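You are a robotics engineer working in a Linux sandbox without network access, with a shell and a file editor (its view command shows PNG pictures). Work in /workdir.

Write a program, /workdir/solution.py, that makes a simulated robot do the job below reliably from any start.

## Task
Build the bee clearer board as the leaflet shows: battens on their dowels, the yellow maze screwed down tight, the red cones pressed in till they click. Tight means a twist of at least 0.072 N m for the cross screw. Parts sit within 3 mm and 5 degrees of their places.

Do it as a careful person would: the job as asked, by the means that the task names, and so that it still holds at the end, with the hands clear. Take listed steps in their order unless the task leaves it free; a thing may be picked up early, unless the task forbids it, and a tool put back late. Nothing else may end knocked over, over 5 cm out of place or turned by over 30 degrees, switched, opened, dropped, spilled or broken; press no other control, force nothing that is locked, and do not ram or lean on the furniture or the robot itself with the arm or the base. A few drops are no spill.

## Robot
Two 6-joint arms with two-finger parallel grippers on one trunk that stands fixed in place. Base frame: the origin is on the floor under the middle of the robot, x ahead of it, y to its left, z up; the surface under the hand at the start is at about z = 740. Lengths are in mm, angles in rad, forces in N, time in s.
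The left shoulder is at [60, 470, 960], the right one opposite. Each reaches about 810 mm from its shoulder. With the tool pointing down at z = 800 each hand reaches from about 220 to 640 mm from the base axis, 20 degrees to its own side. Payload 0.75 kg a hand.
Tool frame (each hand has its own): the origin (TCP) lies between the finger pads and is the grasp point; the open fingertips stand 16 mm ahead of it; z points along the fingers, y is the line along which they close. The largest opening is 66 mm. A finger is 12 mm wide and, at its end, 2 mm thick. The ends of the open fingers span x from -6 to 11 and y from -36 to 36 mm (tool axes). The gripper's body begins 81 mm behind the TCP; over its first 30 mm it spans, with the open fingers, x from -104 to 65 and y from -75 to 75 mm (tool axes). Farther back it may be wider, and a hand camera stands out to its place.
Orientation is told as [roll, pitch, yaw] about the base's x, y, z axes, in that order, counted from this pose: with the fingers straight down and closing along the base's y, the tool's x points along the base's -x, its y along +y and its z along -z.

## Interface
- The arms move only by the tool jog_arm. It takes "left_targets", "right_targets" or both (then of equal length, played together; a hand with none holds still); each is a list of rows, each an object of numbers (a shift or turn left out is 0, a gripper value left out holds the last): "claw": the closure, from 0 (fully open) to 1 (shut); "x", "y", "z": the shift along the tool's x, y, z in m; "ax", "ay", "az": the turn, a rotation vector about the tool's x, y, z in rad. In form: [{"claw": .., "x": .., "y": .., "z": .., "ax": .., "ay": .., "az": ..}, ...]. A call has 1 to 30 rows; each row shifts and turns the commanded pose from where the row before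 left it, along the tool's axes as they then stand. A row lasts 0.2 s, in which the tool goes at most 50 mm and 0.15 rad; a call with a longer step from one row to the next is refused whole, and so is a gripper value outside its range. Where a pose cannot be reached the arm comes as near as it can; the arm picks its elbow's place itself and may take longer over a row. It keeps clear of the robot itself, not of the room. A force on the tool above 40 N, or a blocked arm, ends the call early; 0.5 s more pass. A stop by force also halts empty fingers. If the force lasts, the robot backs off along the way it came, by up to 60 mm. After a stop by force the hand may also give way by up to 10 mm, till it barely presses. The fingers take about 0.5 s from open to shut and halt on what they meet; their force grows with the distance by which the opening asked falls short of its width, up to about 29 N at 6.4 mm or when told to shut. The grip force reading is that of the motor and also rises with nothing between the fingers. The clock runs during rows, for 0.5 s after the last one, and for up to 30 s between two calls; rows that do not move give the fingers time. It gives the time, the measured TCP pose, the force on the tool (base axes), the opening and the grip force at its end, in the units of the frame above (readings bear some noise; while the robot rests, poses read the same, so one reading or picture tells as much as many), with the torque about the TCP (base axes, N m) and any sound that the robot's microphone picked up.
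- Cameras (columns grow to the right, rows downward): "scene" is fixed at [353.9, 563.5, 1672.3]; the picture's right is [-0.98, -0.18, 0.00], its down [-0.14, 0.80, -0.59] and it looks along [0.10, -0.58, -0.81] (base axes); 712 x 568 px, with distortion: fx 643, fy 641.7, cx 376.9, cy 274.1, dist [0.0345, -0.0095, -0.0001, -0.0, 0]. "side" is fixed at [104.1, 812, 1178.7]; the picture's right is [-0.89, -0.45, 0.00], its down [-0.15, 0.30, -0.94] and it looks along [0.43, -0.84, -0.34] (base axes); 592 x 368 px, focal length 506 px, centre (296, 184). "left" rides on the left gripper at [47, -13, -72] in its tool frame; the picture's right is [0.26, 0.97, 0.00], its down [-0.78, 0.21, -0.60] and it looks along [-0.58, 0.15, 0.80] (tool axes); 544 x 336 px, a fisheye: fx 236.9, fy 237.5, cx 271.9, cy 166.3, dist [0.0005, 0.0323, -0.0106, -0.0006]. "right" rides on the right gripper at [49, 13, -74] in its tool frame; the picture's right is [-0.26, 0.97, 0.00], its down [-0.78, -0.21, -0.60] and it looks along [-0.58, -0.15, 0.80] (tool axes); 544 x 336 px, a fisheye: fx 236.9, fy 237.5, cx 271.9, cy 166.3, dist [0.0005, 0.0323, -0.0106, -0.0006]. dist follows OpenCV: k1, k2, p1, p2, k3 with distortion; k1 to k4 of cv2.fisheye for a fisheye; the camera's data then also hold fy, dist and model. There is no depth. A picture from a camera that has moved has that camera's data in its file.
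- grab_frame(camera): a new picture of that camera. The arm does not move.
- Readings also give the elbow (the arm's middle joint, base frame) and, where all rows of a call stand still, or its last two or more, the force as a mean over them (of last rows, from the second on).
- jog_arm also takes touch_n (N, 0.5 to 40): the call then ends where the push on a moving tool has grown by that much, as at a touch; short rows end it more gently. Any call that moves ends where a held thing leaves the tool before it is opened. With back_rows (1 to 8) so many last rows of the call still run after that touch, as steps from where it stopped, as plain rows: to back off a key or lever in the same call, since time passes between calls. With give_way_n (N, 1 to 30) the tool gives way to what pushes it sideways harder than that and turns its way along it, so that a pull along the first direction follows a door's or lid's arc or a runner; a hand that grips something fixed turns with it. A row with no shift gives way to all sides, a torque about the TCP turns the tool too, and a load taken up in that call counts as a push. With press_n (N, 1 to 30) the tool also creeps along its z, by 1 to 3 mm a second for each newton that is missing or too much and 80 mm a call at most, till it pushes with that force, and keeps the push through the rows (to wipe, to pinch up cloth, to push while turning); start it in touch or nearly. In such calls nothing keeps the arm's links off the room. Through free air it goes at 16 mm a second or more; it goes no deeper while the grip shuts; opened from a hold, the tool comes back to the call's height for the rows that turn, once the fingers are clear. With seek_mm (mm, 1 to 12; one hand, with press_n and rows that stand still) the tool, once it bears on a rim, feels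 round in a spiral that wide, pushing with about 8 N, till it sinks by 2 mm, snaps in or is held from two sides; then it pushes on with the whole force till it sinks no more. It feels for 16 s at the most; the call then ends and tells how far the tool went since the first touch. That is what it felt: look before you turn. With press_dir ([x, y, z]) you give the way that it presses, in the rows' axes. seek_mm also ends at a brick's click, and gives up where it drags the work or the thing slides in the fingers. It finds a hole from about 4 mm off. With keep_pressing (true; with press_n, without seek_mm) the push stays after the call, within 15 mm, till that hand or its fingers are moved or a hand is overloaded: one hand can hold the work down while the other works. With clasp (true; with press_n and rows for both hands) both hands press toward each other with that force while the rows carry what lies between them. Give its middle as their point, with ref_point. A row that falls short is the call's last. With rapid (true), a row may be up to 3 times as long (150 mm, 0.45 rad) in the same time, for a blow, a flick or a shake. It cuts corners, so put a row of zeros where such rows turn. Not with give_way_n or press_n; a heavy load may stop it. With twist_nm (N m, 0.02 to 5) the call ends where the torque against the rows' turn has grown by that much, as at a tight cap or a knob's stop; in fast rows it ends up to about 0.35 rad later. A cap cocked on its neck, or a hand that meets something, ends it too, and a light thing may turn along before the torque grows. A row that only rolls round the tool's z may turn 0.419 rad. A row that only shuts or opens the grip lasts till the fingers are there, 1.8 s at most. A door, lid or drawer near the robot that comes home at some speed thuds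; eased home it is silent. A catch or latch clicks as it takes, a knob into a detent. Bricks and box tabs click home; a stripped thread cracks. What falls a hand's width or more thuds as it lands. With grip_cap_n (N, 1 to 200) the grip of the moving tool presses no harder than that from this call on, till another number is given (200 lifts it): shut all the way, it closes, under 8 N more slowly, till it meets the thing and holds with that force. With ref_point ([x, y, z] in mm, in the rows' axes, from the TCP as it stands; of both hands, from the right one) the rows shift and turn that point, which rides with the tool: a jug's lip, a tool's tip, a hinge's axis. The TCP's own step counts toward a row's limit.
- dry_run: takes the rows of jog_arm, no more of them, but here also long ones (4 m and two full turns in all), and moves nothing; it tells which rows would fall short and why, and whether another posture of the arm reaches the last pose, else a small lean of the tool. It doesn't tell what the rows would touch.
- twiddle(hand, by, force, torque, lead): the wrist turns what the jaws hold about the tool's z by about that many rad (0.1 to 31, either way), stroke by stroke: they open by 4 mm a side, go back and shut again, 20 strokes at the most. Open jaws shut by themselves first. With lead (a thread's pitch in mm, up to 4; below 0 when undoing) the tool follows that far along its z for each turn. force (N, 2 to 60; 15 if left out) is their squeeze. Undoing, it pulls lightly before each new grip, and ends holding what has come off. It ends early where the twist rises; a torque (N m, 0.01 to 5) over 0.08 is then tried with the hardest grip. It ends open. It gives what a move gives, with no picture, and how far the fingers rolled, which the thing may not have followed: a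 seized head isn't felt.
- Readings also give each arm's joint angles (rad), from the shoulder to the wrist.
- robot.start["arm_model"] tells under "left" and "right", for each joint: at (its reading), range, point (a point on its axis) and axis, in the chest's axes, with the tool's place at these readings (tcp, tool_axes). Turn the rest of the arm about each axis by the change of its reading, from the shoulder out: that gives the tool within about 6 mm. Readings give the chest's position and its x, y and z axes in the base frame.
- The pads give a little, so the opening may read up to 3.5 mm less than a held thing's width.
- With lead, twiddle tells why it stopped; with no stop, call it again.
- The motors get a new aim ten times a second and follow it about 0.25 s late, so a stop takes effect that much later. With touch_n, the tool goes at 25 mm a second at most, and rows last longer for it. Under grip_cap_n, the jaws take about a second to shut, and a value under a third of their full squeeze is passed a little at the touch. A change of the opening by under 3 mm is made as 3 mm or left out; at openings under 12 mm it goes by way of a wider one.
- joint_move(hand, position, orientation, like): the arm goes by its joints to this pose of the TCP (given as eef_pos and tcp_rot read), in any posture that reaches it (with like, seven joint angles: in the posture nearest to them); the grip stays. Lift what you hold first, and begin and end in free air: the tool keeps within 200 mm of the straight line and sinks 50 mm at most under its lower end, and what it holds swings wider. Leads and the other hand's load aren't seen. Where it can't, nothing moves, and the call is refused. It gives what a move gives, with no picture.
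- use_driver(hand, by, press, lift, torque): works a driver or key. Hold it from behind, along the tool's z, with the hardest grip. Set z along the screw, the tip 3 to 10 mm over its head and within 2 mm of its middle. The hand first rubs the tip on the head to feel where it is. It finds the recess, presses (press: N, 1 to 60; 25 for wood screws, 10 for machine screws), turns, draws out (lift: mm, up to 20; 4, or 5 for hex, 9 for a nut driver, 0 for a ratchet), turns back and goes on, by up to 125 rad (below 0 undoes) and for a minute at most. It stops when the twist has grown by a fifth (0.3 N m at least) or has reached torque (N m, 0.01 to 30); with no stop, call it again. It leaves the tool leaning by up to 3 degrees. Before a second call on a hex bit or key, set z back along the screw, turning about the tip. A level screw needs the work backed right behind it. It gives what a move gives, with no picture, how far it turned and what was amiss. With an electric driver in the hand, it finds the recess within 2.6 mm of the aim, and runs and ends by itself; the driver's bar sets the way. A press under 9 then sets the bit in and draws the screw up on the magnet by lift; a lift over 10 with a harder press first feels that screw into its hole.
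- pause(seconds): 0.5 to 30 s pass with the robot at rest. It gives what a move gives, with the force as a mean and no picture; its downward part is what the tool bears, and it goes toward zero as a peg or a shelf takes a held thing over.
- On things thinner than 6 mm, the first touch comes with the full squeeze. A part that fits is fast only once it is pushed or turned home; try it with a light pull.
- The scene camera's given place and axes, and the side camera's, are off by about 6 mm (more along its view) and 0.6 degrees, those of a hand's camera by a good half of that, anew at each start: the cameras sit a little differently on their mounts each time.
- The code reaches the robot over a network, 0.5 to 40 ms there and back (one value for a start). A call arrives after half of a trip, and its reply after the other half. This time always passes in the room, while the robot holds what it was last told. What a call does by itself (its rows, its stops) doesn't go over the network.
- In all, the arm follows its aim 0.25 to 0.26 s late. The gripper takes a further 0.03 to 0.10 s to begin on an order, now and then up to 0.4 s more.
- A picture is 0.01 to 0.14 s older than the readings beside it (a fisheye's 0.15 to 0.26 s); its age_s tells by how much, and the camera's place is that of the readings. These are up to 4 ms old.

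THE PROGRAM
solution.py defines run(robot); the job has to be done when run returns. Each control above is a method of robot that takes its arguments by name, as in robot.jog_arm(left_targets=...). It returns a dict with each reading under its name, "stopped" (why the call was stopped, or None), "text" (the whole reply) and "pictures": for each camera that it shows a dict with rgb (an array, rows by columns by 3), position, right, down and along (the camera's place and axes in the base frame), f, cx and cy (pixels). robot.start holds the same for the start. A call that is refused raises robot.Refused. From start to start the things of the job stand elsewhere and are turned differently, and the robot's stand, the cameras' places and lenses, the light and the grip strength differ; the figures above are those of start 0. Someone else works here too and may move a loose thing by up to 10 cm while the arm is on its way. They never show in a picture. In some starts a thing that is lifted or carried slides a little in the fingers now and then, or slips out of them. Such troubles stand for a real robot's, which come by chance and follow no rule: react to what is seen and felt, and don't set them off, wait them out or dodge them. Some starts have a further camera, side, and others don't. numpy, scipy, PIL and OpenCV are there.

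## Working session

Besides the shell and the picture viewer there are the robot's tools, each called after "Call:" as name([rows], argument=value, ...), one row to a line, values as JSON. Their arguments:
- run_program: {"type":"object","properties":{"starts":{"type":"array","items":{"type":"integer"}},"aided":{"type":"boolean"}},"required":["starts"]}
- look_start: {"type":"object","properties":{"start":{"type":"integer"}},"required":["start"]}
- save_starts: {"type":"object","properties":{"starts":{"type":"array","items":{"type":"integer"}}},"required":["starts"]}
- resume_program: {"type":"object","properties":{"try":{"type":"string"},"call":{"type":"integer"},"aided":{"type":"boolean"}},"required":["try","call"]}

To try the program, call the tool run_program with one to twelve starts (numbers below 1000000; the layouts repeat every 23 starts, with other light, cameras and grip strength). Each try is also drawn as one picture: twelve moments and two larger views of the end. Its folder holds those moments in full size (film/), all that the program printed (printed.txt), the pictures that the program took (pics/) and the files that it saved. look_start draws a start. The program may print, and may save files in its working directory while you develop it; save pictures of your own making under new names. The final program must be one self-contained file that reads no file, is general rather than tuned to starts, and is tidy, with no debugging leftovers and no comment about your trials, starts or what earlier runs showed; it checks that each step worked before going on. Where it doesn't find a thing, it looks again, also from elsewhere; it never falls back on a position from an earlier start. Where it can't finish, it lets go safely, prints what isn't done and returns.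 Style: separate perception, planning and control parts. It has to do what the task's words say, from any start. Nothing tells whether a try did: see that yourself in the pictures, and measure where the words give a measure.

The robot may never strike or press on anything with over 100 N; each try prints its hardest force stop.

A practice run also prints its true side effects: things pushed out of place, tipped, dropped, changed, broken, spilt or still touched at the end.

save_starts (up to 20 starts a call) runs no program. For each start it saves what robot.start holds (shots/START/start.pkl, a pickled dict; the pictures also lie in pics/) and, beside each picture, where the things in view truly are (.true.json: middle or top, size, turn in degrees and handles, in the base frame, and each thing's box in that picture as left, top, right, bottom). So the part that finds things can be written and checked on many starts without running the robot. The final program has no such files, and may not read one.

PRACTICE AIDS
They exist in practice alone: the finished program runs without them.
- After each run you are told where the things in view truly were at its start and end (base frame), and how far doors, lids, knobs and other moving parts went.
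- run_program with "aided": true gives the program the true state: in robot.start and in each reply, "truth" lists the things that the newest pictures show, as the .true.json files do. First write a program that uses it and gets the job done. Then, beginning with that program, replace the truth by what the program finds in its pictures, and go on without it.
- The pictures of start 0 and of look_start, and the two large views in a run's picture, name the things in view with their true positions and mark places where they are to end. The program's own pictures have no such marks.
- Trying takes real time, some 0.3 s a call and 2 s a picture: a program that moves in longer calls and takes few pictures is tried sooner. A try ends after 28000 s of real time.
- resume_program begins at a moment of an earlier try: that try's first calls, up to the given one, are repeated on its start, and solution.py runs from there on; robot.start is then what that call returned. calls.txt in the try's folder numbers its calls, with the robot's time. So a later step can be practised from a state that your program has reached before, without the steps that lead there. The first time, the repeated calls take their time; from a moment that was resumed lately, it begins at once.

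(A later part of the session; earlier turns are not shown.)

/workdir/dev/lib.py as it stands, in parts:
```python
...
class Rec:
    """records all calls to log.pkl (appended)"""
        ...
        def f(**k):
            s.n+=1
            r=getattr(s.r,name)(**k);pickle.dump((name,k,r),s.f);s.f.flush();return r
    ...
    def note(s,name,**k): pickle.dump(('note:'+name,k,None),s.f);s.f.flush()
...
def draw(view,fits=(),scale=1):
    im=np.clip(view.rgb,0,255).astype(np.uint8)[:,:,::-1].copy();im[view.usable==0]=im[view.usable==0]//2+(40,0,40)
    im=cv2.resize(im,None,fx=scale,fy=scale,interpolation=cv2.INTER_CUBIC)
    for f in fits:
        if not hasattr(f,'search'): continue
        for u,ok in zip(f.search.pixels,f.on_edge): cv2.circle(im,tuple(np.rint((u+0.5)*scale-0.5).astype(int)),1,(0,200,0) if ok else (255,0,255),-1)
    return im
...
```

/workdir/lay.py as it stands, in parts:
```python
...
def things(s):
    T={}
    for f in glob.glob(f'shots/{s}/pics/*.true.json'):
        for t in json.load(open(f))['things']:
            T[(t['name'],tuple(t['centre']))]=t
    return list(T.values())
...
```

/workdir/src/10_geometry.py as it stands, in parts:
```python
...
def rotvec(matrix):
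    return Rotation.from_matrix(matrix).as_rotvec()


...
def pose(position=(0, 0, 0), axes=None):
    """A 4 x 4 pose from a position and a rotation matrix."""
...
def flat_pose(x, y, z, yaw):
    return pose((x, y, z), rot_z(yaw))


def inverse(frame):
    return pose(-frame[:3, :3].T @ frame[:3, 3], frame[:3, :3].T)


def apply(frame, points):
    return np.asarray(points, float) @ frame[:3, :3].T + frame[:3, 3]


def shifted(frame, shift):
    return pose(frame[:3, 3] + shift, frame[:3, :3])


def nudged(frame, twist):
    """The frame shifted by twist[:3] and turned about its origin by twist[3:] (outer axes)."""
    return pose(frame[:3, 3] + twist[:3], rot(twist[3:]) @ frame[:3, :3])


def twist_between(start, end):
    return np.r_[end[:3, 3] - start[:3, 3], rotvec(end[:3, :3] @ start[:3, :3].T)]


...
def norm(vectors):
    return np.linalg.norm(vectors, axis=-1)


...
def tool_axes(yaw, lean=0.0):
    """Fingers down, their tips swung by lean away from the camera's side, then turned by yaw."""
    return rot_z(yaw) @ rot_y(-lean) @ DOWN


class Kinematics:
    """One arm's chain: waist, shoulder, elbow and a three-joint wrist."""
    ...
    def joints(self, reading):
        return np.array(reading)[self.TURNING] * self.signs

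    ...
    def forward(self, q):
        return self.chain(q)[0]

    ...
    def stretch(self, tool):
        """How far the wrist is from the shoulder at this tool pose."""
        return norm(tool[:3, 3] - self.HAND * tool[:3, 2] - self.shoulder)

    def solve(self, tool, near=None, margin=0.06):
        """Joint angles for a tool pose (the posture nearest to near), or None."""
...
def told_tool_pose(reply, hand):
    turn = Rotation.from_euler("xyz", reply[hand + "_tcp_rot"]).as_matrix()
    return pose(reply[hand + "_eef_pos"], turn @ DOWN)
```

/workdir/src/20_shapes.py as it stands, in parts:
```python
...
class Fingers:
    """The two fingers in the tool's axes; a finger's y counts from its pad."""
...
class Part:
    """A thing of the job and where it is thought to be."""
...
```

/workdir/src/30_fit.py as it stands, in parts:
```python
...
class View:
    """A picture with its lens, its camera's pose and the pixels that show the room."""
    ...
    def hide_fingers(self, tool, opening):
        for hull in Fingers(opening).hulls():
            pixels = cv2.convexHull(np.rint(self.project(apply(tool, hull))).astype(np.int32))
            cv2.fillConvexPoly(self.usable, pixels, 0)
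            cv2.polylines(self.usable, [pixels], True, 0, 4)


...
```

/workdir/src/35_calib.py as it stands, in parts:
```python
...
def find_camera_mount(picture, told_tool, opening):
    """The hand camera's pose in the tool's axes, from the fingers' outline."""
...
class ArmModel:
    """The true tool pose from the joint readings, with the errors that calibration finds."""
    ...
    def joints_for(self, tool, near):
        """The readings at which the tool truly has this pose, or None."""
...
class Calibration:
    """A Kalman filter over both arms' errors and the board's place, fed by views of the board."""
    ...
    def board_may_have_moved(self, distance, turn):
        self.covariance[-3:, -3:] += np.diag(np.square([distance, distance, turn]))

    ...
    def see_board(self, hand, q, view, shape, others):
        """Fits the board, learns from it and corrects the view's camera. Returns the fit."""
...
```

View /workdir/start0/pics/000_scene.png

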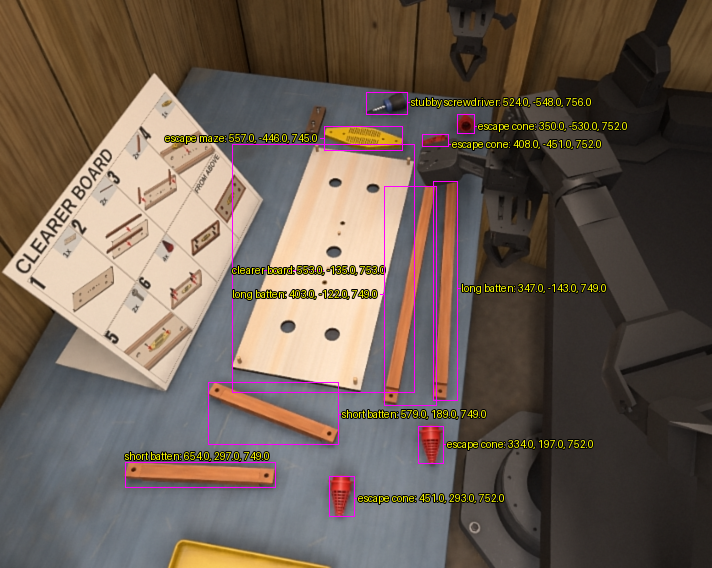

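```bash
cd /workdir && cat lay.py mont.py dev/util.py && python -c "
from lay import *
for t in things(0).values() if isinstance(things(0),dict) else things(0): print(t)
"; ls start0 start0/pics runs runs/003_start0 | head -80
```

```text
import json,glob,numpy as np,cv2,pickle
from mont import mont
def things(s):
    T={}
    for f in glob.glob(f'shots/{s}/pics/*.true.json'):
        for t in json.load(open(f))['things']:
            T[(t['name'],tuple(t['centre']))]=t
    return list(T.values())
if __name__=='__main__':
    ims=[]
    for s in range(24):
        im=np.full((330,640,3),255,np.uint8)
        P=lambda x,y:(int(300-y*0.45),int(330-(x-100)*0.45))
        for y in (470,-470): cv2.circle(im,P(60,y),int(0.45*300),(200,200,200));cv2.circle(im,P(60,y),int(0.45*600),(200,200,200))
        for t in things(s):
            c=t['centre'];a=np.radians(t['yaw']);L,W,_=t['size']
            u=np.array([np.cos(a),np.sin(a)]);v=np.array([-u[1],u[0]])
            col={'escape cone':(0,0,255),'escape maze':(0,200,200),'stubby screwdriver':(255,0,0),'clearer board':(0,0,0)}.get(t['name'],(0,100,200))
            if t['name']=='escape cone': cv2.circle(im,P(*c[:2]),8,col,2 if t['tilt']>30 else -1);continue
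            pts=np.array([P(*(c[:2]+u*L/2*i+v*W/2*j)) for i,j in((1,1),(1,-1),(-1,-1),(-1,1))])
            cv2.polylines(im,[pts],True,col,1)
            for h in t.get('handles',[]): cv2.circle(im,P(*h[:2]),5,col,-1)
        cv2.putText(im,str(s),(5,20),0,0.7,(0,0,0),2);cv2.rectangle(im,(0,0),(639,329),0)
        ims.append(im)
    mont(ims,'v/a.png',4,0.78)
    for s in range(40):
        st=pickle.load(open(f'shots/{s}/start.pkl','rb'))
        T=things(s)
        b=[t for t in T if t['name']=='clearer board'][0]
        print(s,len(T),b['centre'],b['size'],b['yaw'],list(st['pictures']),st['pictures']['scene']['position'],st['pictures']['scene']['rgb'].shape[:2],st['pictures']['scene']['f'],st['pictures']['left']['rgb'].shape[:2],st['pictures']['left']['f'],st['pictures']['left'].get('model'))
    print(set((t['name'],tuple(t['size']),round(t['tilt']/10)) for s in range(40) for t in things(s)))
import sys,cv2,numpy as np
def mont(files,out,cols=3,scale=1.0):
    ims=[cv2.imread(f) if isinstance(f,str) else f for f in files]
    ims=[cv2.resize(i,None,fx=scale,fy=scale,interpolation=cv2.INTER_CUBIC if scale>1 else cv2.INTER_AREA) for i in ims]
    h=max(i.shape[0] for i in ims);w=max(i.shape[1] for i in ims)
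    rows=(len(ims)+cols-1)//cols
    M=np.zeros((rows*h,cols*w,3),np.uint8)
    for k,i in enumerate(ims):
        M[(k//cols)*h:(k//cols)*h+i.shape[0],(k%cols)*w:(k%cols)*w+i.shape[1]]=i
        if isinstance(files[k],str): cv2.putText(M,files[k][-28:],((k%cols)*w+3,(k//cols)*h+12),0,0.42,(0,255,255),1)
    cv2.imwrite(out,M)
if __name__=='__main__':
    mont(sys.argv[4:],sys.argv[1],int(sys.argv[2]),float(sys.argv[3]))
import json,cv2,numpy as np,pickle,sys
sys.path.insert(0,'/workdir')
def loadpic(f):
    d=json.load(open(f.replace('.png','.json')));d={k:(np.array(v) if isinstance(v,list) else v) for k,v in d.items()}
    d['rgb']=cv2.imread(f)[:,:,::-1].copy();return d
def proj(p,X):
    R=np.array([p['right'],p['down'],p['along']]);c=(X-p['position'])@R.T
    f=p['f'];fy=p.get('fy',f);k=p.get('dist',np.zeros(5))
    if p.get('model')=='fisheye':
        r=np.hypot(c[...,0],c[...,1]);t=np.arctan2(r,c[...,2]);t2=t*t
        s=t*(1+t2*(k[0]+t2*(k[1]+t2*(k[2]+t2*k[3]))))/np.maximum(r,1e-9)
        x=c[...,0]*s;y=c[...,1]*s
    else:
        x=c[...,0]/c[...,2];y=c[...,1]/c[...,2];r2=x*x+y*y;s=1+r2*(k[0]+r2*(k[1]+r2*k[4]))
        x,y=x*s+2*k[2]*x*y+k[3]*(r2+2*x*x),y*s+k[2]*(r2+2*y*y)+2*k[3]*x*y
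    return np.stack([f*x+p['cx'],fy*y+p['cy']],-1)
def ortho(p,z,x0,x1,y0,y1,res):
    X,Y=np.meshgrid(np.arange(x1,x0,-res),np.arange(y1,y0,-res),indexing='ij')
    uv=proj(p,np.stack([X,Y,np.full_like(X,z,dtype=float)],-1)).astype(np.float32)
    return cv2.remap(p['rgb'],uv[...,0],uv[...,1],cv2.INTER_CUBIC)
{'name': 'clearer board', 'centre': [553.0, -135.0, 753.0], 'size': [520.0, 210.0, 26.0], 'yaw': -91.0, 'tilt': 0, 'foot_top_z': [740.0, 766.0], 'box': [60, 76, 304, 223]}
{'name': 'long batten', 'centre': [347.0, -143.0, 749.0], 'size': [520.0, 20.0, 18.0], 'yaw': -86.0, 'tilt': 0, 'foot_top_z': [740.0, 758.0], 'box': [46, 23, 323, 115]}
{'name': 'short batten', 'centre': [579.0, 189.0, 749.0], 'size': [210.0, 20.0, 18.0], 'yaw': -12.0, 'tilt': 0, 'foot_top_z': [740.0, 758.0], 'box': [285, 166, 342, 231]}
{'name': 'long batten', 'centre': [403.0, -122.0, 749.0], 'size': [520.0, 20.0, 18.0], 'yaw': -91.0, 'tilt': 0, 'foot_top_z': [740.0, 758.0], 'box': [56, 48, 320, 143]}
{'name': 'short batten', 'centre': [654.0, 297.0, 749.0], 'size': [210.0, 20.0, 18.0], 'yaw': -173.0, 'tilt': 0, 'foot_top_z': [740.0, 758.0], 'box': [325, 202, 350, 254]}
{'name': 'escape maze', 'centre': [557.0, -446.0, 745.0], 'size': [164.0, 56.0, 10.0], 'yaw': -1.0, 'tilt': 0, 'foot_top_z': [740.0, 750.0], 'box': [47, 106, 60, 118]}
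{'name': 'escape cone', 'centre': [334.0, 197.0, 752.0], 'size': [36.0, 36.0, 52.0], 'yaw': 156.0, 'tilt': 107, 'foot_top_z': [722.0, 782.0], 'box': [346, 93, 377, 116]}
{'name': 'escape cone', 'centre': [451.0, 293.0, 752.0], 'size': [36.0, 36.0, 52.0], 'yaw': 133.0, 'tilt': 106, 'foot_top_z': [724.0, 780.0]}
{'name': 'escape cone', 'centre': [408.0, -451.0, 752.0], 'size': [36.0, 36.0, 52.0], 'yaw': -42.0, 'tilt': 106, 'foot_top_z': [724.0, 780.0], 'box': [30, 65, 53, 98]}
{'name': 'escape cone', 'centre': [350.0, -530.0, 752.0], 'size': [36.0, 36.0, 52.0], 'yaw': -74.0, 'tilt': 107, 'foot_top_z': [727.0, 778.0], 'box': [11, 42, 33, 70]}
{'name': 'stubby screwdriver', 'centre': [524.0, -548.0, 756.0], 'size': [95.0, 36.0, 33.0], 'yaw': 31.0, 'tilt': 0, 'foot_top_z': [740.0, 773.0], 'handles': [[502.0, -562.0, 756.0]], 'box': [13, 102, 36, 132]}
runs:
003_start0
004_start0
004_start25
004_start9
005_start0
005_start5

runs/003_start0:
calls.txt
film
film.png
pics
printed.txt
solution.py

start0:
pics

start0/pics:
000_left.json
000_left.png
000_right.json
000_right.png
000_scene.json
000_scene.png
000_side.json
000_side.png
```

```bash
cd /workdir && ls runs/003_start0/pics | head -80; mkdir -p v; python mont.py v/a.png 5 0.55 $(ls runs/003_start0/pics/*.png | head -40)
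```

```text
000_left.json
000_left.png
000_right.json
000_right.png
000_scene.json
000_scene.png
000_side.json
000_side.png
002_right.json
002_right.png
006_right.json
006_right.png
009_right.json
009_right.png
010_scene.json
010_scene.png
011_side.json
011_side.png
013_right.json
013_right.png
015_right.json
015_right.png
017_right.json
017_right.png
019_right.json
019_right.png
022_right.json
022_right.png
024_right.json
024_right.png
025_scene.json
025_scene.png
026_side.json
026_side.png
028_right.json
028_right.png
030_left.json
030_left.png
032_left.json
032_left.png
035_left.json
035_left.png
036_scene.json
036_scene.png
037_side.json
037_side.png
039_left.json
039_left.png
```

View /workdir/v/a.png

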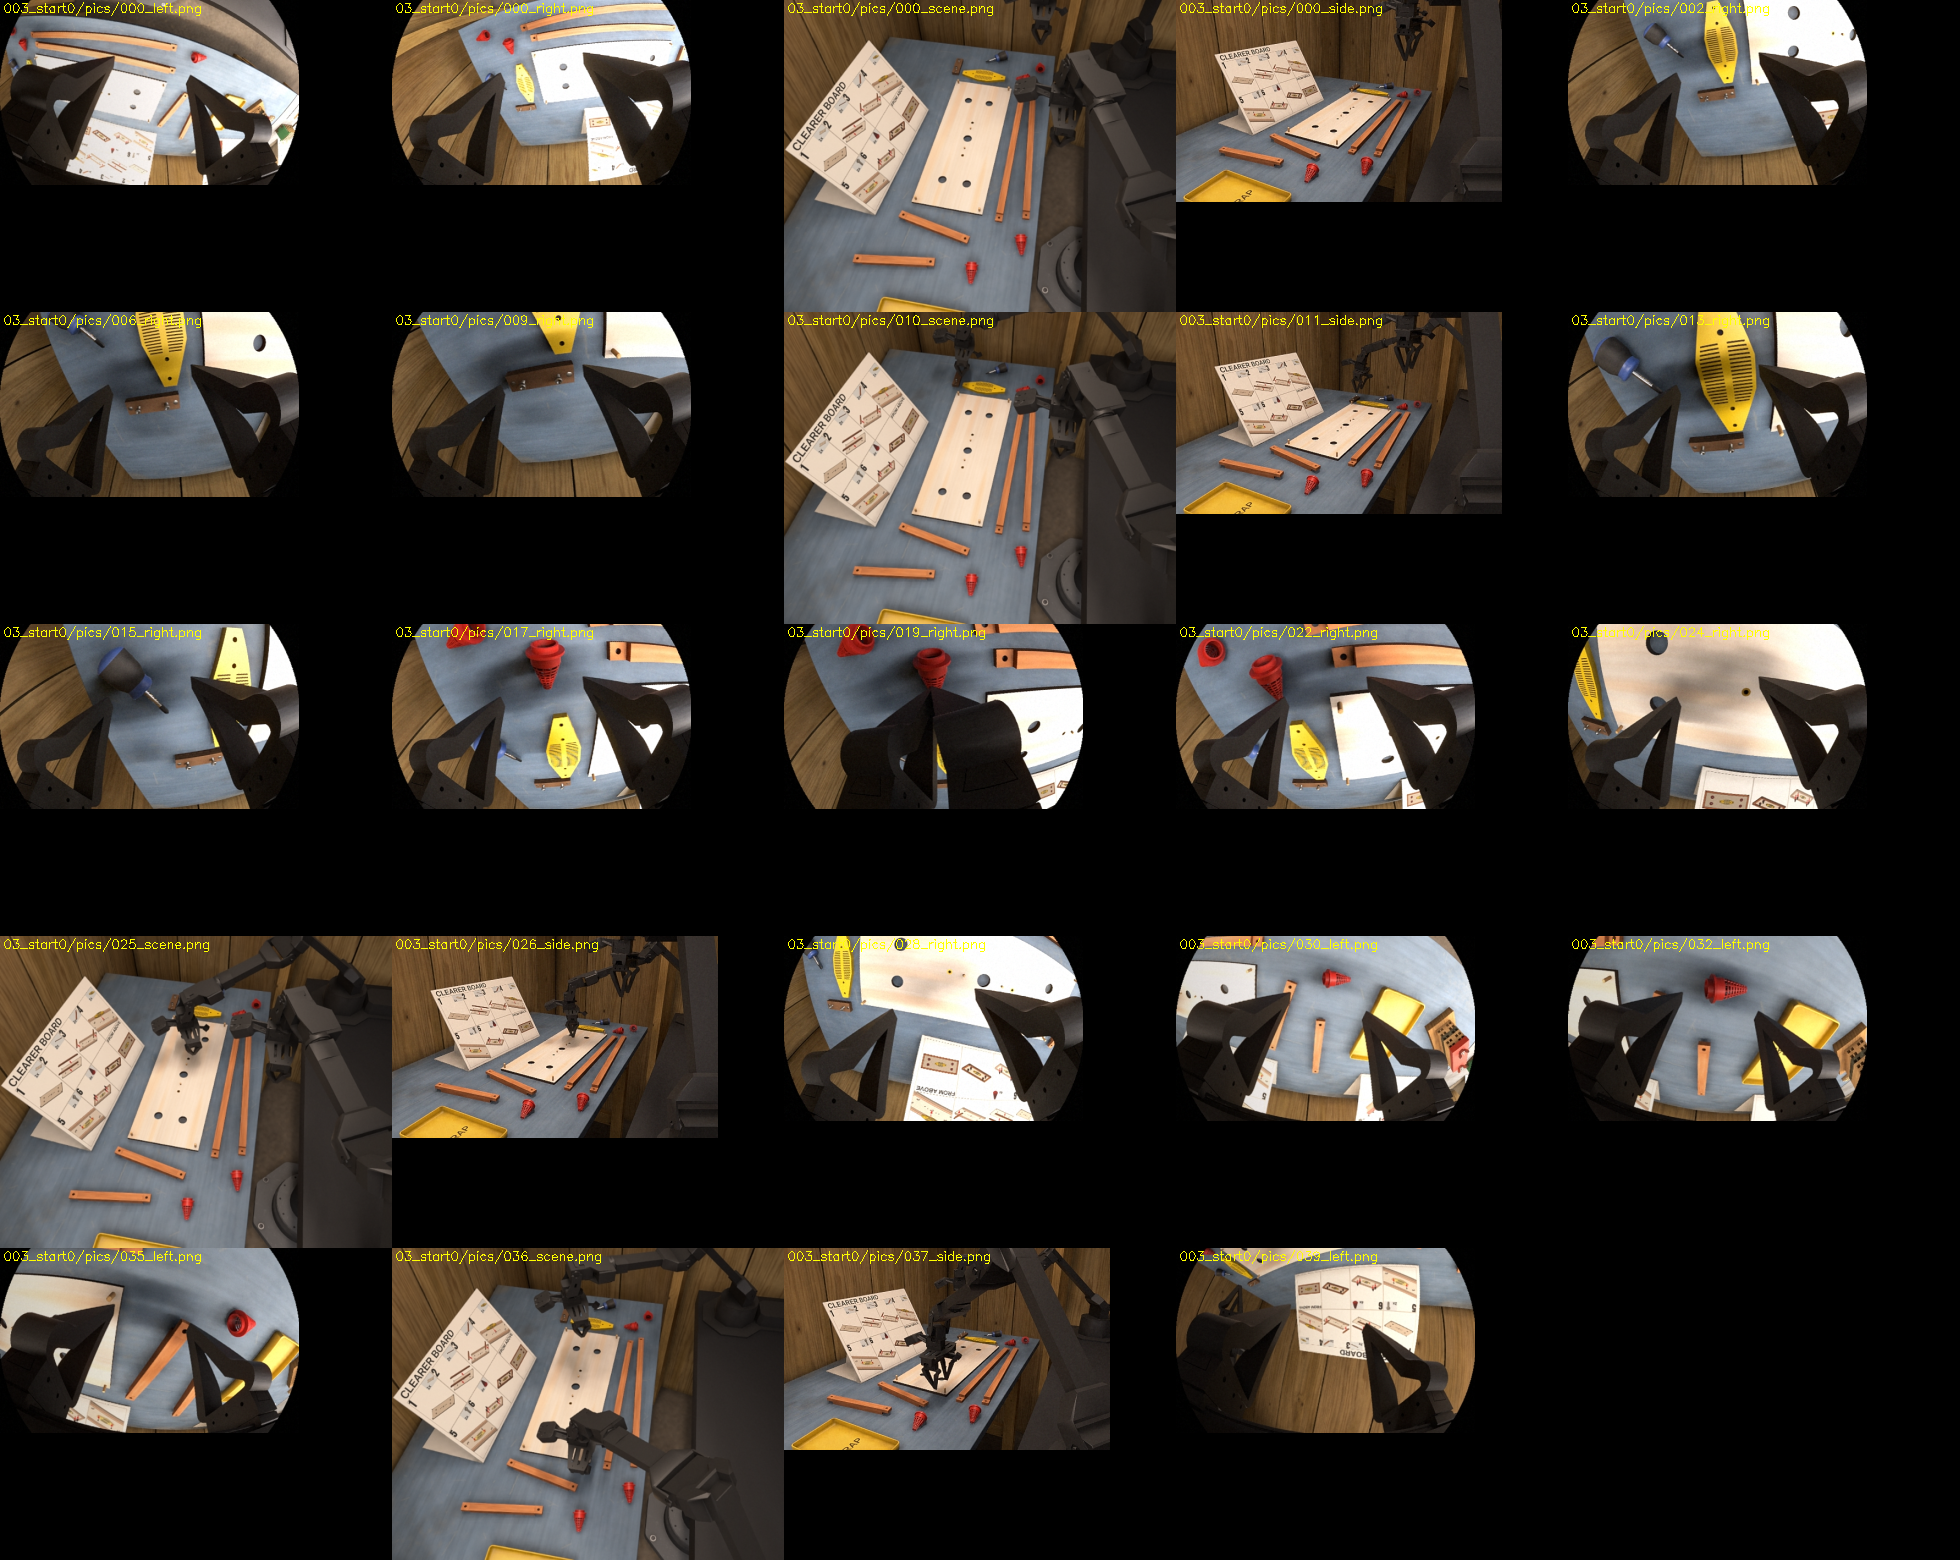

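```bash
cd /workdir && cat > src/60_control.py <<'EOF'
# ======================================================================================
# Control: moving the soft arms
# ======================================================================================

class Arm:
    """One arm's readings, its last command, and how far its joints lag behind a command.

    Friction leaves each joint some play round the middle of its lag. A command therefore leads
    the wanted angle by that middle, and by the play in the direction of travel.
    """

    PLAY = np.array([0.0055, 0.011, 0.0055, 0.0035, 0.0035, 0.006])
    LEAST_STEP = np.array([0.003, 0.003, 0.003, 0.0008, 0.0008, 0.003])

    def __init__(self, hand, start):
        self.hand = hand
        self.kinematics = Kinematics(start["arm_model"][hand], np.array(start["chest position"]))
        self.model = ArmModel(self.kinematics)
        self.read(start)
        self.aim, self.lag = self.q.copy(), np.zeros(6)

    def read(self, reply):
        weights = np.array([10, 10, 10, 3000, 3000, 3000])
        q = self.kinematics.joints(reply[self.hand + "_joint angles"])
        miss = weights * twist_between(self.kinematics.forward(q), told_tool_pose(reply, self.hand))
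        jacobian = weights[:, None] * self.kinematics.jacobian(q)
        self.q = q + np.linalg.solve(jacobian.T @ jacobian + 3000 ** 2 * np.eye(6), jacobian.T @ miss)
        self.opening = reply[self.hand + "_gripper_width"]
        self.force = np.array(reply[self.hand + "_force"])

    @property
    def tool(self):
        return self.model.tool(self.q)

    def commands_for(self, path):
        """The aims that make the joints follow a path, and their last directions of travel."""
        aims, heading, turning_point = [], np.zeros(6), self.q
        for q in path:
            moves = np.abs(q - turning_point) > 0.0007
            heading = np.where(moves, np.sign(q - turning_point), heading)
            turning_point = np.where(moves, q, turning_point)
            aims.append(q + self.lag + heading * self.PLAY)
        return aims, heading

    def rows_for(self, aims):
        """The rows that take the command through these aims."""
        poses = [self.kinematics.forward(aim) for aim in [self.aim] + aims]
        steps = [inverse(a) @ b for a, b in zip(poses, poses[1:])]
        self.aim = aims[-1]
        return [dict(zip(("x", "y", "z", "ax", "ay", "az"),
                         map(float, np.r_[step[:3, 3] / 1000, rotvec(step[:3, :3])])))
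                for step in steps]

    def learn_lag(self, before, heading):
        """Learns from a move through free air that began at the angles before."""
        stuck = (self.q - before) * heading < 0.0004
        seen = self.aim - self.q - heading * (self.PLAY - 0.001 * stuck)
        self.lag = np.where(heading != 0, seen, self.lag)

    def correction(self, goal):
        """The angles that mend a small miss; its last part is left to the finer wrist."""
        weights = np.array([1, 1, 0.6, 50, 50, 120])
        miss = weights * twist_between(self.tool, goal)
        jacobian = weights[:, None] * self.kinematics.jacobian(self.q + self.model.errors[:6])
        used = np.ones(6, bool)
        for least in (self.LEAST_STEP * [1, 1, 1, 0, 0, 0], self.LEAST_STEP, None):
            step, part = np.zeros(6), jacobian[:, used]
            step[used] = np.linalg.solve(part.T @ part + 30 * np.eye(used.sum()), part.T @ miss)
            if least is not None:
                used &= np.abs(step) >= least
        return self.q + step


class Unreachable(Exception):
    pass


class Rig:
    """Moves the arms, alone or together, and takes their pictures."""

    ROW_SHIFT, ROW_TURN, ROWS = 36.0, 0.11, 30

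    def __init__(self, robot):
        self.robot = robot
        self.arms = {hand: Arm(hand, robot.start) for hand in HANDS}
        self.reply = robot.start

    def call(self, control, **arguments):
        self.reply = getattr(self.robot, control)(**arguments)
        for arm in self.arms.values():
            arm.read(self.reply)
        return self.reply

    def send(self, rows, **options):
        """Sends rows for one or both arms. Returns why they were stopped, or None."""
        for first in range(0, len(next(iter(rows.values()))), self.ROWS):
            targets = {arm.hand + "_targets": own[first:first + self.ROWS] for arm, own in rows.items()}
            stopped = self.call("jog_arm", **targets, **options)["stopped"]
            if stopped:
                for arm in rows:
                    arm.aim = arm.q + arm.lag
                return stopped
        return None

    def follow(self, paths, free=True, opening=None, **options):
        """Leads arms along joint paths of equal length; free says that nothing is in the way."""
        rows, before, headings = {}, {}, {}
        for arm, path in paths.items():
            aims, headings[arm] = arm.commands_for(path)
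            rows[arm], before[arm] = arm.rows_for(aims + aims[-1:]), arm.q
            if opening is not None:
                rows[arm][0]["claw"] = 1 - opening / Fingers.WIDEST
        stopped = self.send(rows, **options)
        if free and not stopped:
            for arm in paths:
                arm.learn_lag(before[arm], headings[arm])
        return stopped

    def _fractions(self, length, speed):
        """Eased fractions of a way that is so many full rows long."""
        count = int(np.ceil(length / speed)) + (2 if length > 0.15 else 0)
        steps = np.minimum(np.minimum(np.arange(count) + 0.5, np.arange(count)[::-1] + 0.5), 2.0)
        return np.cumsum(steps) / steps.sum() if count else np.ones(1)

    def _rows_needed(self, poses):
        twists = np.array([twist_between(a, b) for a, b in zip(poses, poses[1:])])
        return len(twists) * max(norm(twists[:, :3]).max() / self.ROW_SHIFT,
                                 norm(twists[:, 3:]).max() / self.ROW_TURN)

    def swing(self, goals, speed=1.0, **options):
        """Moves arms by their joints to the given angles."""
        length = max(max(self._rows_needed([arm.kinematics.forward(q) for q in np.linspace(arm.q, goal, 9)]),
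                         np.abs(goal - arm.q).max() / 0.2) for arm, goal in goals.items())
        fractions = self._fractions(length, speed)
        return self.follow({arm: [arm.q + f * (goal - arm.q) for f in fractions]
                            for arm, goal in goals.items()}, **options)

    def glide(self, goals, speed=1.0, **options):
        """Moves tools in straight lines to the given poses."""
        length = max(self._rows_needed([arm.tool, goal]) for arm, goal in goals.items())
        fractions, paths = self._fractions(length, speed), {}
        for arm, goal in goals.items():
            start, q = arm.tool, arm.q
            way, paths[arm] = twist_between(start, goal), []
            for fraction in fractions:
                q = arm.model.joints_for(nudged(start, fraction * way), q)
                if q is None:
                    raise Unreachable(f"the {arm.hand} arm cannot reach {goal[:3, 3].round()}")
                paths[arm].append(q)
        return self.follow(paths, **options)

    def settle(self, goals, across=0.4, height=1.0, tries=6):
        """Mends what is left of a move until the tools are at their goals. Returns whether they are."""
        for attempt in range(tries + 1):
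            misses = {arm: twist_between(arm.tool, goal) for arm, goal in goals.items()}
            off = [arm for arm, miss in misses.items()
                   if norm(miss[:2]) > across or abs(miss[2]) > height or norm(miss[3:]) > 0.02]
            if not off or attempt == tries:
                return not off
            self.swing({arm: arm.correction(goals[arm]) for arm in off})

    def set_opening(self, arms, opening, **options):
        rows = {}
        for arm in arms:
            rows[arm] = arm.rows_for([arm.q + arm.lag] * 2) + [{"claw": 1 - opening / Fingers.WIDEST}, {}]
        return self.send(rows, **options)

    def look(self, arm):
        picture = self.robot.grab_frame(camera=arm.hand)["pictures"][arm.hand]
        view = View(picture, arm.tool @ arm.model.mount)
        view.hide_fingers(arm.tool, arm.opening)
        return view
EOF
cat > dev/ex.py <<'EOF'
from lib import *
class X:
    """experiment harness: aided start, calibrated arms, checkpoints"""
    def __init__(s,robot):
        s.robot=Rec(robot);s.rig=Rig(s.robot);s.L,s.R=s.rig.arms['left'],s.rig.arms['right'];st=robot.start
        s.truth0=st['truth'];b=[t for t in st['truth'] if t['name']=='clearer board'][0]
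        s.board=Part(BOARD,flat_pose(b['centre'][0],b['centre'][1],749,deg(b['yaw']+180)))
        s.cal=Calibration({h:a.model for h,a in s.rig.arms.items()},s.board);s.cal.board_may_have_moved(2,0.01)
        for h,a in s.rig.arms.items(): a.model.mount,f=find_camera_mount(st['pictures'][h],told_tool_pose(st,h),66)
        s.others=[];s.k=0;s.calls0=0
    def log(s,*a):
        with open('log.txt','a') as f: print(f'[{s.robot.n+s.calls0}]',*a,file=f)
    def save(s,name):
        r=s.robot;s.robot=s.rig.robot=None;c=s.calls0;s.calls0+=r.n
        pickle.dump(s,open(name+'.ck','wb'));open('checkpoints.txt','a').write(f'{name} {s.calls0}\n');s.calls0=c;s.robot=s.rig.robot=r
    @staticmethod
    def load(path,robot):
        s=pickle.load(open('/workdir/runs/'+path+'.ck','rb'));s.robot=s.rig.robot=Rec(robot);return s
    def pic(s,view,fits=(),name=''):
        os.makedirs('v',exist_ok=True);s.k+=1;cv2.imwrite(f'v/{s.k:03d}{name}.png',draw(view,fits));s.robot.note('view',view=view,label=name,k=s.k)
    def az(s,a,p): return np.arctan2(p[1]-a.kinematics.shoulder[1],p[0]-a.kinematics.shoulder[0])
    def reach(s,a,p,yaw=None,leans=(0,10,20,30,40,50)):
        az=s.az(a,p);yaw=az if yaw is None else yaw
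        for l in leans:
            P=pose(p,rot(-deg(l)*np.array([-np.sin(az),np.cos(az),0]))@tool_axes(yaw))
            if a.kinematics.stretch(P)<585 and a.model.joints_for(P,a.q) is not None: return P
    def goto(s,a,P,**k): return s.rig.swing({a:a.model.joints_for(P,a.q)},**k)
    def seeboard(s,a,name='b'):
        v=s.rig.look(a);f=s.cal.see_board(a.hand,a.q,v,BOARD,s.others);s.pic(v,[f],name)
        s.log('board',a.hand,'%.2f %d'%(f.support,f.found),twist_between(a.tool,v.camera@inverse(a.model.mount))*[1,1,1,1e3,1e3,1e3]);return v
    def park(s,a):
        sg=1 if a is s.L else -1;s.goto(a,pose((330,sg*470,1000),tool_axes(0)))
    def calibrate(s):
        s.park(s.L);s.park(s.R);B=s.board.frame
        for a in (s.R,s.L):
            sg=1 if a is s.L else -1
            for (x,y,z,dyaw) in ((150,0,200,0),(170,60,130,0.7),(200,-20,110,-0.7),(120,30,90,0),(240,70,120,1.2)):
                p=apply(B,(sg*x,y,z));P=s.reach(a,p,s.az(a,p)+dyaw)
                if P is None: continue
                s.goto(a,P);s.seeboard(a)
            s.rig.glide({a:shifted(a.tool,(-40,0,80))});s.park(a)
    def truth(s,name,near=None):
        T=[t for t in s.truth0 if t['name']==name]
        return T if near is None else min(T,key=lambda t:norm(np.array(t['centre'][:2])-near[:2]))
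EOF
cat > solution.py <<'EOF'
import sys;sys.path.insert(0,'/workdir/dev')
from ex import *
def run(robot):
    x=X(robot);x.calibrate();x.save('cal');rig=x.rig
    rng=np.random.default_rng(0)
    for a,c in ((x.R,(480,-300,830)),(x.L,(450,200,830))):
        for i in range(6):
            p=np.array(c)+rng.uniform(-1,1,3)*(50,60,10);P=x.reach(a,p,x.az(a,p)+rng.uniform(-1,1))
            x.goto(a,P);e=[twist_between(a.tool,P)[:3]]
            for k in range(6):
                if rig.settle({a:P},tries=0): break
                rig.swing({a:a.correction(P)});e.append(twist_between(a.tool,P)[:3])
            x.log(a.hand,*[v.round(1) for v in e],'rot',(twist_between(a.tool,P)[3:]*1e3).round(),'lag',(a.lag*1e3).round())
            Q=shifted(P,(0,0,-10));rig.glide({a:Q});x.log('   down',twist_between(a.tool,Q)[:3].round(1))
        r=x.robot.dry_run(**{a.hand+'_targets':[dict(x=-0.6)]});x.log(r['text'])
        c=a.kinematics.forward(a.aim);x.log('aim',c[:3,3],a.aim,a.q)
        e=Rotation.from_matrix(c[:3,:3]@DOWN.T).as_euler('xyz')
        r=rig.call('joint_move',hand=a.hand,position=list(c[:3,3]),orientation=list(e));x.log(r['text'],a.q)
        rig.glide({a:shifted(a.tool,(-40,0,80))});x.park(a)
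EOF
```

```text
(no output)
```

Call:
run_program(starts=[0], aided=true)

```text
start 0: the program ran to its end; ended at 159 s after 113 calls; force stops 0; side effects: none; picture: runs/006_start0/film.png
truly, at the start (base frame, mm): clearer board middle [553.0, -135.0, 753.0], turned -91.0 degrees; long batten middle [347.0, -143.0, 749.0], turned -86.0 degrees; short batten middle [579.0, 189.0, 749.0], turned -12.0 degrees; long batten middle [403.0, -122.0, 749.0], turned -91.0 degrees; short batten middle [654.0, 297.0, 749.0], turned -173.0 degrees; escape maze middle [557.0, -446.0, 745.0], turned -1.0 degrees; escape cone middle [334.0, 197.0, 752.0], turned 156.0 degrees; escape cone middle [451.0, 293.0, 752.0], turned 133.0 degrees; escape cone middle [408.0, -451.0, 752.0], turned -42.0 degrees; escape cone middle [350.0, -530.0, 752.0], turned -74.0 degrees; stubby screwdriver middle [524.0, -548.0, 756.0], turned 31.0 degrees
truly, at the end (base frame, mm): clearer board middle [553.0, -135.0, 753.0], turned -91.0 degrees; long batten middle [347.0, -143.0, 749.0], turned -86.0 degrees; short batten middle [579.0, 189.0, 749.0], turned -12.0 degrees; long batten middle [403.0, -122.0, 749.0], turned -91.0 degrees; short batten middle [654.0, 297.0, 749.0], turned -173.0 degrees; escape maze middle [557.0, -446.0, 745.0], turned -1.0 degrees; escape cone middle [334.0, 197.0, 752.0], turned 156.0 degrees; escape cone middle [451.0, 293.0, 752.0], turned 133.0 degrees; escape cone middle [408.0, -451.0, 752.0], turned -42.0 degrees; escape cone middle [350.0, -530.0, 752.0], turned -74.0 degrees; stubby screwdriver middle [524.0, -548.0, 756.0], turned 31.0 degrees; scrap tray middle [545.0, 450.0, 751.0], turned -90.0 degrees;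 nest block foot middle [505.0, 685.0, 804.0], turned -30.0 degrees
```

```bash
cd /workdir && cat runs/006_start0/log.txt; cat runs/006_start0/checkpoints.txt; head -5 runs/006_start0/calls.txt | cut -c1-200
```

```text
[4] board right 0.90 162 [ 0.07 -0.34 -0.03 -0.83  0.48  0.68]
[6] board right 0.99 198 [ 0.04 -0.02  0.02 -0.14  0.29  0.06]
[8] board right 1.00 108 [ 0.01  0.   -0.   -0.08 -0.33  0.06]
[10] board right 1.00 143 [-0.01 -0.12  0.04 -0.39  0.21 -0.08]
[12] board right 0.98 223 [-0.01  0.03 -0.02  0.37  0.38 -0.17]
[16] board left 1.00 139 [-0.13  0.04  0.   -0.09 -0.39  0.04]
[18] board left 1.00 200 [-0.02  0.03  0.05 -0.27 -0.41 -0.37]
[20] board left 0.99 134 [-0.1   0.04 -0.2   0.06  0.62 -0.16]
[22] board left 1.00 157 [ 0.03 -0.06 -0.03 -1.56  0.91  0.64]
[24] board left 1.00 112 [-0.16 -0.02  0.06 -0.11  0.05  1.61]
[33] right [ 0.8 -0.3  2.3] [ 1.9 -0.5  1.7] [-1.2  0.1 -2. ] [-0.8  1.4 -1.2] [ 0.7  0.8 -1.2] [-1.  -1.2 -1.1] [ 0.9  1.3 -1.1] rot [ 4. -6. -1.] lag [ 3. -3.  2. -1. -3. -3.]
[34]    down [-0.3 -1.9  0.9]
[41] right [1.  2.9 1.8] [-0.8 -1.1  1.7] [1.1 0.6 1.7] [-1.8 -1.5  1.2] [0.3 0.4 1.1] [ 0.2 -1.3  0.1] [-1.   0.9  0.3] rot [ 7.  2. -1.] lag [ 1. -9.  2.  3. -2.  0.]
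[42]    down [-1.  -1.7 -1.3]
[49] right [0.4 1.9 1.3] [ 1.   0.5 -0.7] [-0.3 -1.3 -1.4] [-1.9 -0.9 -1. ] [ 0.7 -0.3  0.1] [-0.1 -0.8  0.1] [-0.7  0.1  0. ] rot [ 0.  2. -2.] lag [ 1. -9.  7.  3. -1.  2.]
[50]    down [1.4 0.1 0.8]
[57] right [1.5 1.  1.4] [-0.6 -0.9 -0.5] [ 0.4 -0.4 -0.7] [-1.6  0.7 -0.7] [ 0.3 -0.9 -0.8] [ 0.2  0.6 -0.6] [-1.  -0.8 -0.7] rot [-3.  3. -3.] lag [ 2. -9.  4. -4.  3.  1.]
[58]    down [-0.  -0.4 -1.1]
[63] right [1.6 0.7 1.4] [-0.1 -0.8  1.9] [2.  1.2 0.6] [-0.7 -1.4  0.5] [0.1 0.  0.4] rot [ 4.  1. -5.] lag [ -3. -16.   7.  -2. -10.  -2.]
[64]    down [-1.1 -0.5 -2.7]
[67] right [ 0.4  0.6 -0.5] [ 1.4 -0.2 -0.2] [-0.2  0.  -0.3] rot [ 1. -3.  0.] lag [-2. -4. -3. -4. -5. -0.]
[68]    down [-2.6 -0.6 -0.1]
[69] right hand would fall short: row 1 (row 1: joint 2 at its end (1 is at the shoulder); short by 386.0 mm and 0.0 rad; no clear posture reaches the last pose from here)
[69] aim [ 432.94 -346.86  820.26] [ 0.3   0.37  1.92  0.06  0.83 -0.3 ] [ 0.3   0.37  1.91  0.06  0.84 -0.3 ]
[70] time_s: 103.8
left_eef_pos: [325.4, 469.8, 1000.2]
left_tcp_rot: [-0.023, 0.012, 0.016]
left_force: [1.5, 0.2, -0.8]
left_ft_torque: [0.02, 0.03, 0.01]
left_gripper_width: 66.0
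left_gripper_force: 0.0
left_joint angles: [-0.017, -0.278, 0.0, 2.066, 0.024, 1.367, -0.007]
left_elbow: [35.1, 470.1, 1264.9]
right_eef_pos: [431.3, -346.1, 817.6]
right_tcp_rot: [0.04, -0.023, 0.558]
right_force: [1.0, 1.0, 0.4]
right_ft_torque: [-0.01, 0.01, -0.02]
right_gripper_width: 66.0
right_gripper_force: 0.1
right_joint angles: [0.3, 0.375, 0.0, 1.925, 0.059, 0.831, -0.3]
right_elbow: [218.1, -421.1, 1217.0]
chest position: [-0.0, -0.0, 960.0]
chest axes: [[1.0, 0.0, 0.0], [0.0, 1.0, 0.0], [0.0, 0.0, 1.0]] [ 0.3   0.37  1.93  0.06  0.83 -0.3 ]
[76] left [5.4 4.5 1.3] [-1.6  1.1 -2.2] [-1.   0.8 -1.6] [-0.2  0.1  0.2] rot [ 1. -1.  1.] lag [-3. -0.  5. 13.  1. -7.]
[77]    down [ 0.8 -0.9  3.5]
[84] left [0.5 0.3 2.5] [ 1.4 -0.2 -0.7] [-1.3  1.  -0.7] [ 1.8 -0.9 -0.8] [-1.5  1.2 -0.9] [ 0.7 -0.1 -0.2] [-0.3 -0.1 -0.3] rot [-4.  8.  2.] lag [ -0. -10.   4.  13.   6.  -5.]
[85]    down [ 2.3  0.2 -0.4]
[92] left [-0.9 -0.3 -0.7] [ 1.5  0.8 -0.7] [-1.7  0.6 -0.8] [ 1.5 -0.8 -0.8] [-0.1 -0.5 -0.8] [ 0.4  0.2 -0.8] [-1.2  1.2 -1. ] rot [5. 5. 2.] lag [ 4. -5. -2. 16.  6. -3.]
[93]    down [-0.5 -0.3  0.8]
[96] left [ 3.1 -2.1 -0.1] [-0.7  0.8  0.4] [-0.4 -0.1 -0.2] rot [ 2. -1.  6.] lag [  3.  -2. -10.  16.   5.  -6.]
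[97]    down [-2.1  0.2  0. ]
[102] left [1.3 0.8 1. ] [-2.1 -0.1  0.6] [1.9 0.9 0.5] [-0.8 -0.6  0.5] [-0.1  0.   1. ] rot [-3.  3.  3.] lag [  5. -13.   3.  10.   6.  -0.]
[103]    down [-0.5 -0.5 -3.9]
[108] left [ 0.3 -0.9  1.3] [ 2.7 -0.9  0.4] [-2.3  0.4  0.5] [ 2.  -1.   0.4] [0.  0.  0.4] rot [6. 1. 7.] lag [  0.  -4.  -6.  17.   1. -12.]
[109]    down [-1.6  1.6 -0.8]
[110] left hand would fall short: row 1 (row 1: joint 2 at its end (1 is at the shoulder); short by 437.0 mm and 0.0 rad; no clear posture reaches the last pose from here)
[110] aim [438.41 252.22 810.43] [-0.53  0.53  1.69  0.02  0.96 -0.27] [-0.53  0.52  1.68 -0.    0.96 -0.27]
[111] time_s: 154.2
left_eef_pos: [437.8, 253.2, 807.7]
left_tcp_rot: [0.021, 0.033, -0.262]
left_force: [1.0, 0.3, 2.0]
left_ft_torque: [0.01, 0.03, -0.05]
left_gripper_width: 66.0
left_gripper_force: 0.1
left_joint angles: [0.525, 0.532, 0.0, 1.684, -0.014, 0.962, 0.271]
left_elbow: [236.0, 368.0, 1188.0]
right_eef_pos: [328.7, -465.3, 1001.0]
right_tcp_rot: [0.056, -0.019, -0.038]
right_force: [0.1, -0.1, -0.3]
right_ft_torque: [-0.01, -0.02, 0.04]
right_gripper_width: 66.0
right_gripper_force: 0.1
right_joint angles: [-0.024, -0.29, 0.0, 2.077, 0.058, 1.337, -0.002]
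right_elbow: [31.0, -469.2, 1264.0]
chest position: [-0.0, -0.0, 960.0]
chest axes: [[1.0, 0.0, 0.0], [0.0, 1.0, 0.0], [0.0, 0.0, 1.0]] [-0.53  0.53  1.68  0.01  0.96 -0.27]
cal 26
1 4.5 s jog_arm
2 6.6 s jog_arm
3 9.5 s jog_arm
4 9.5 s grab_frame
5 12.2 s jog_arm
```

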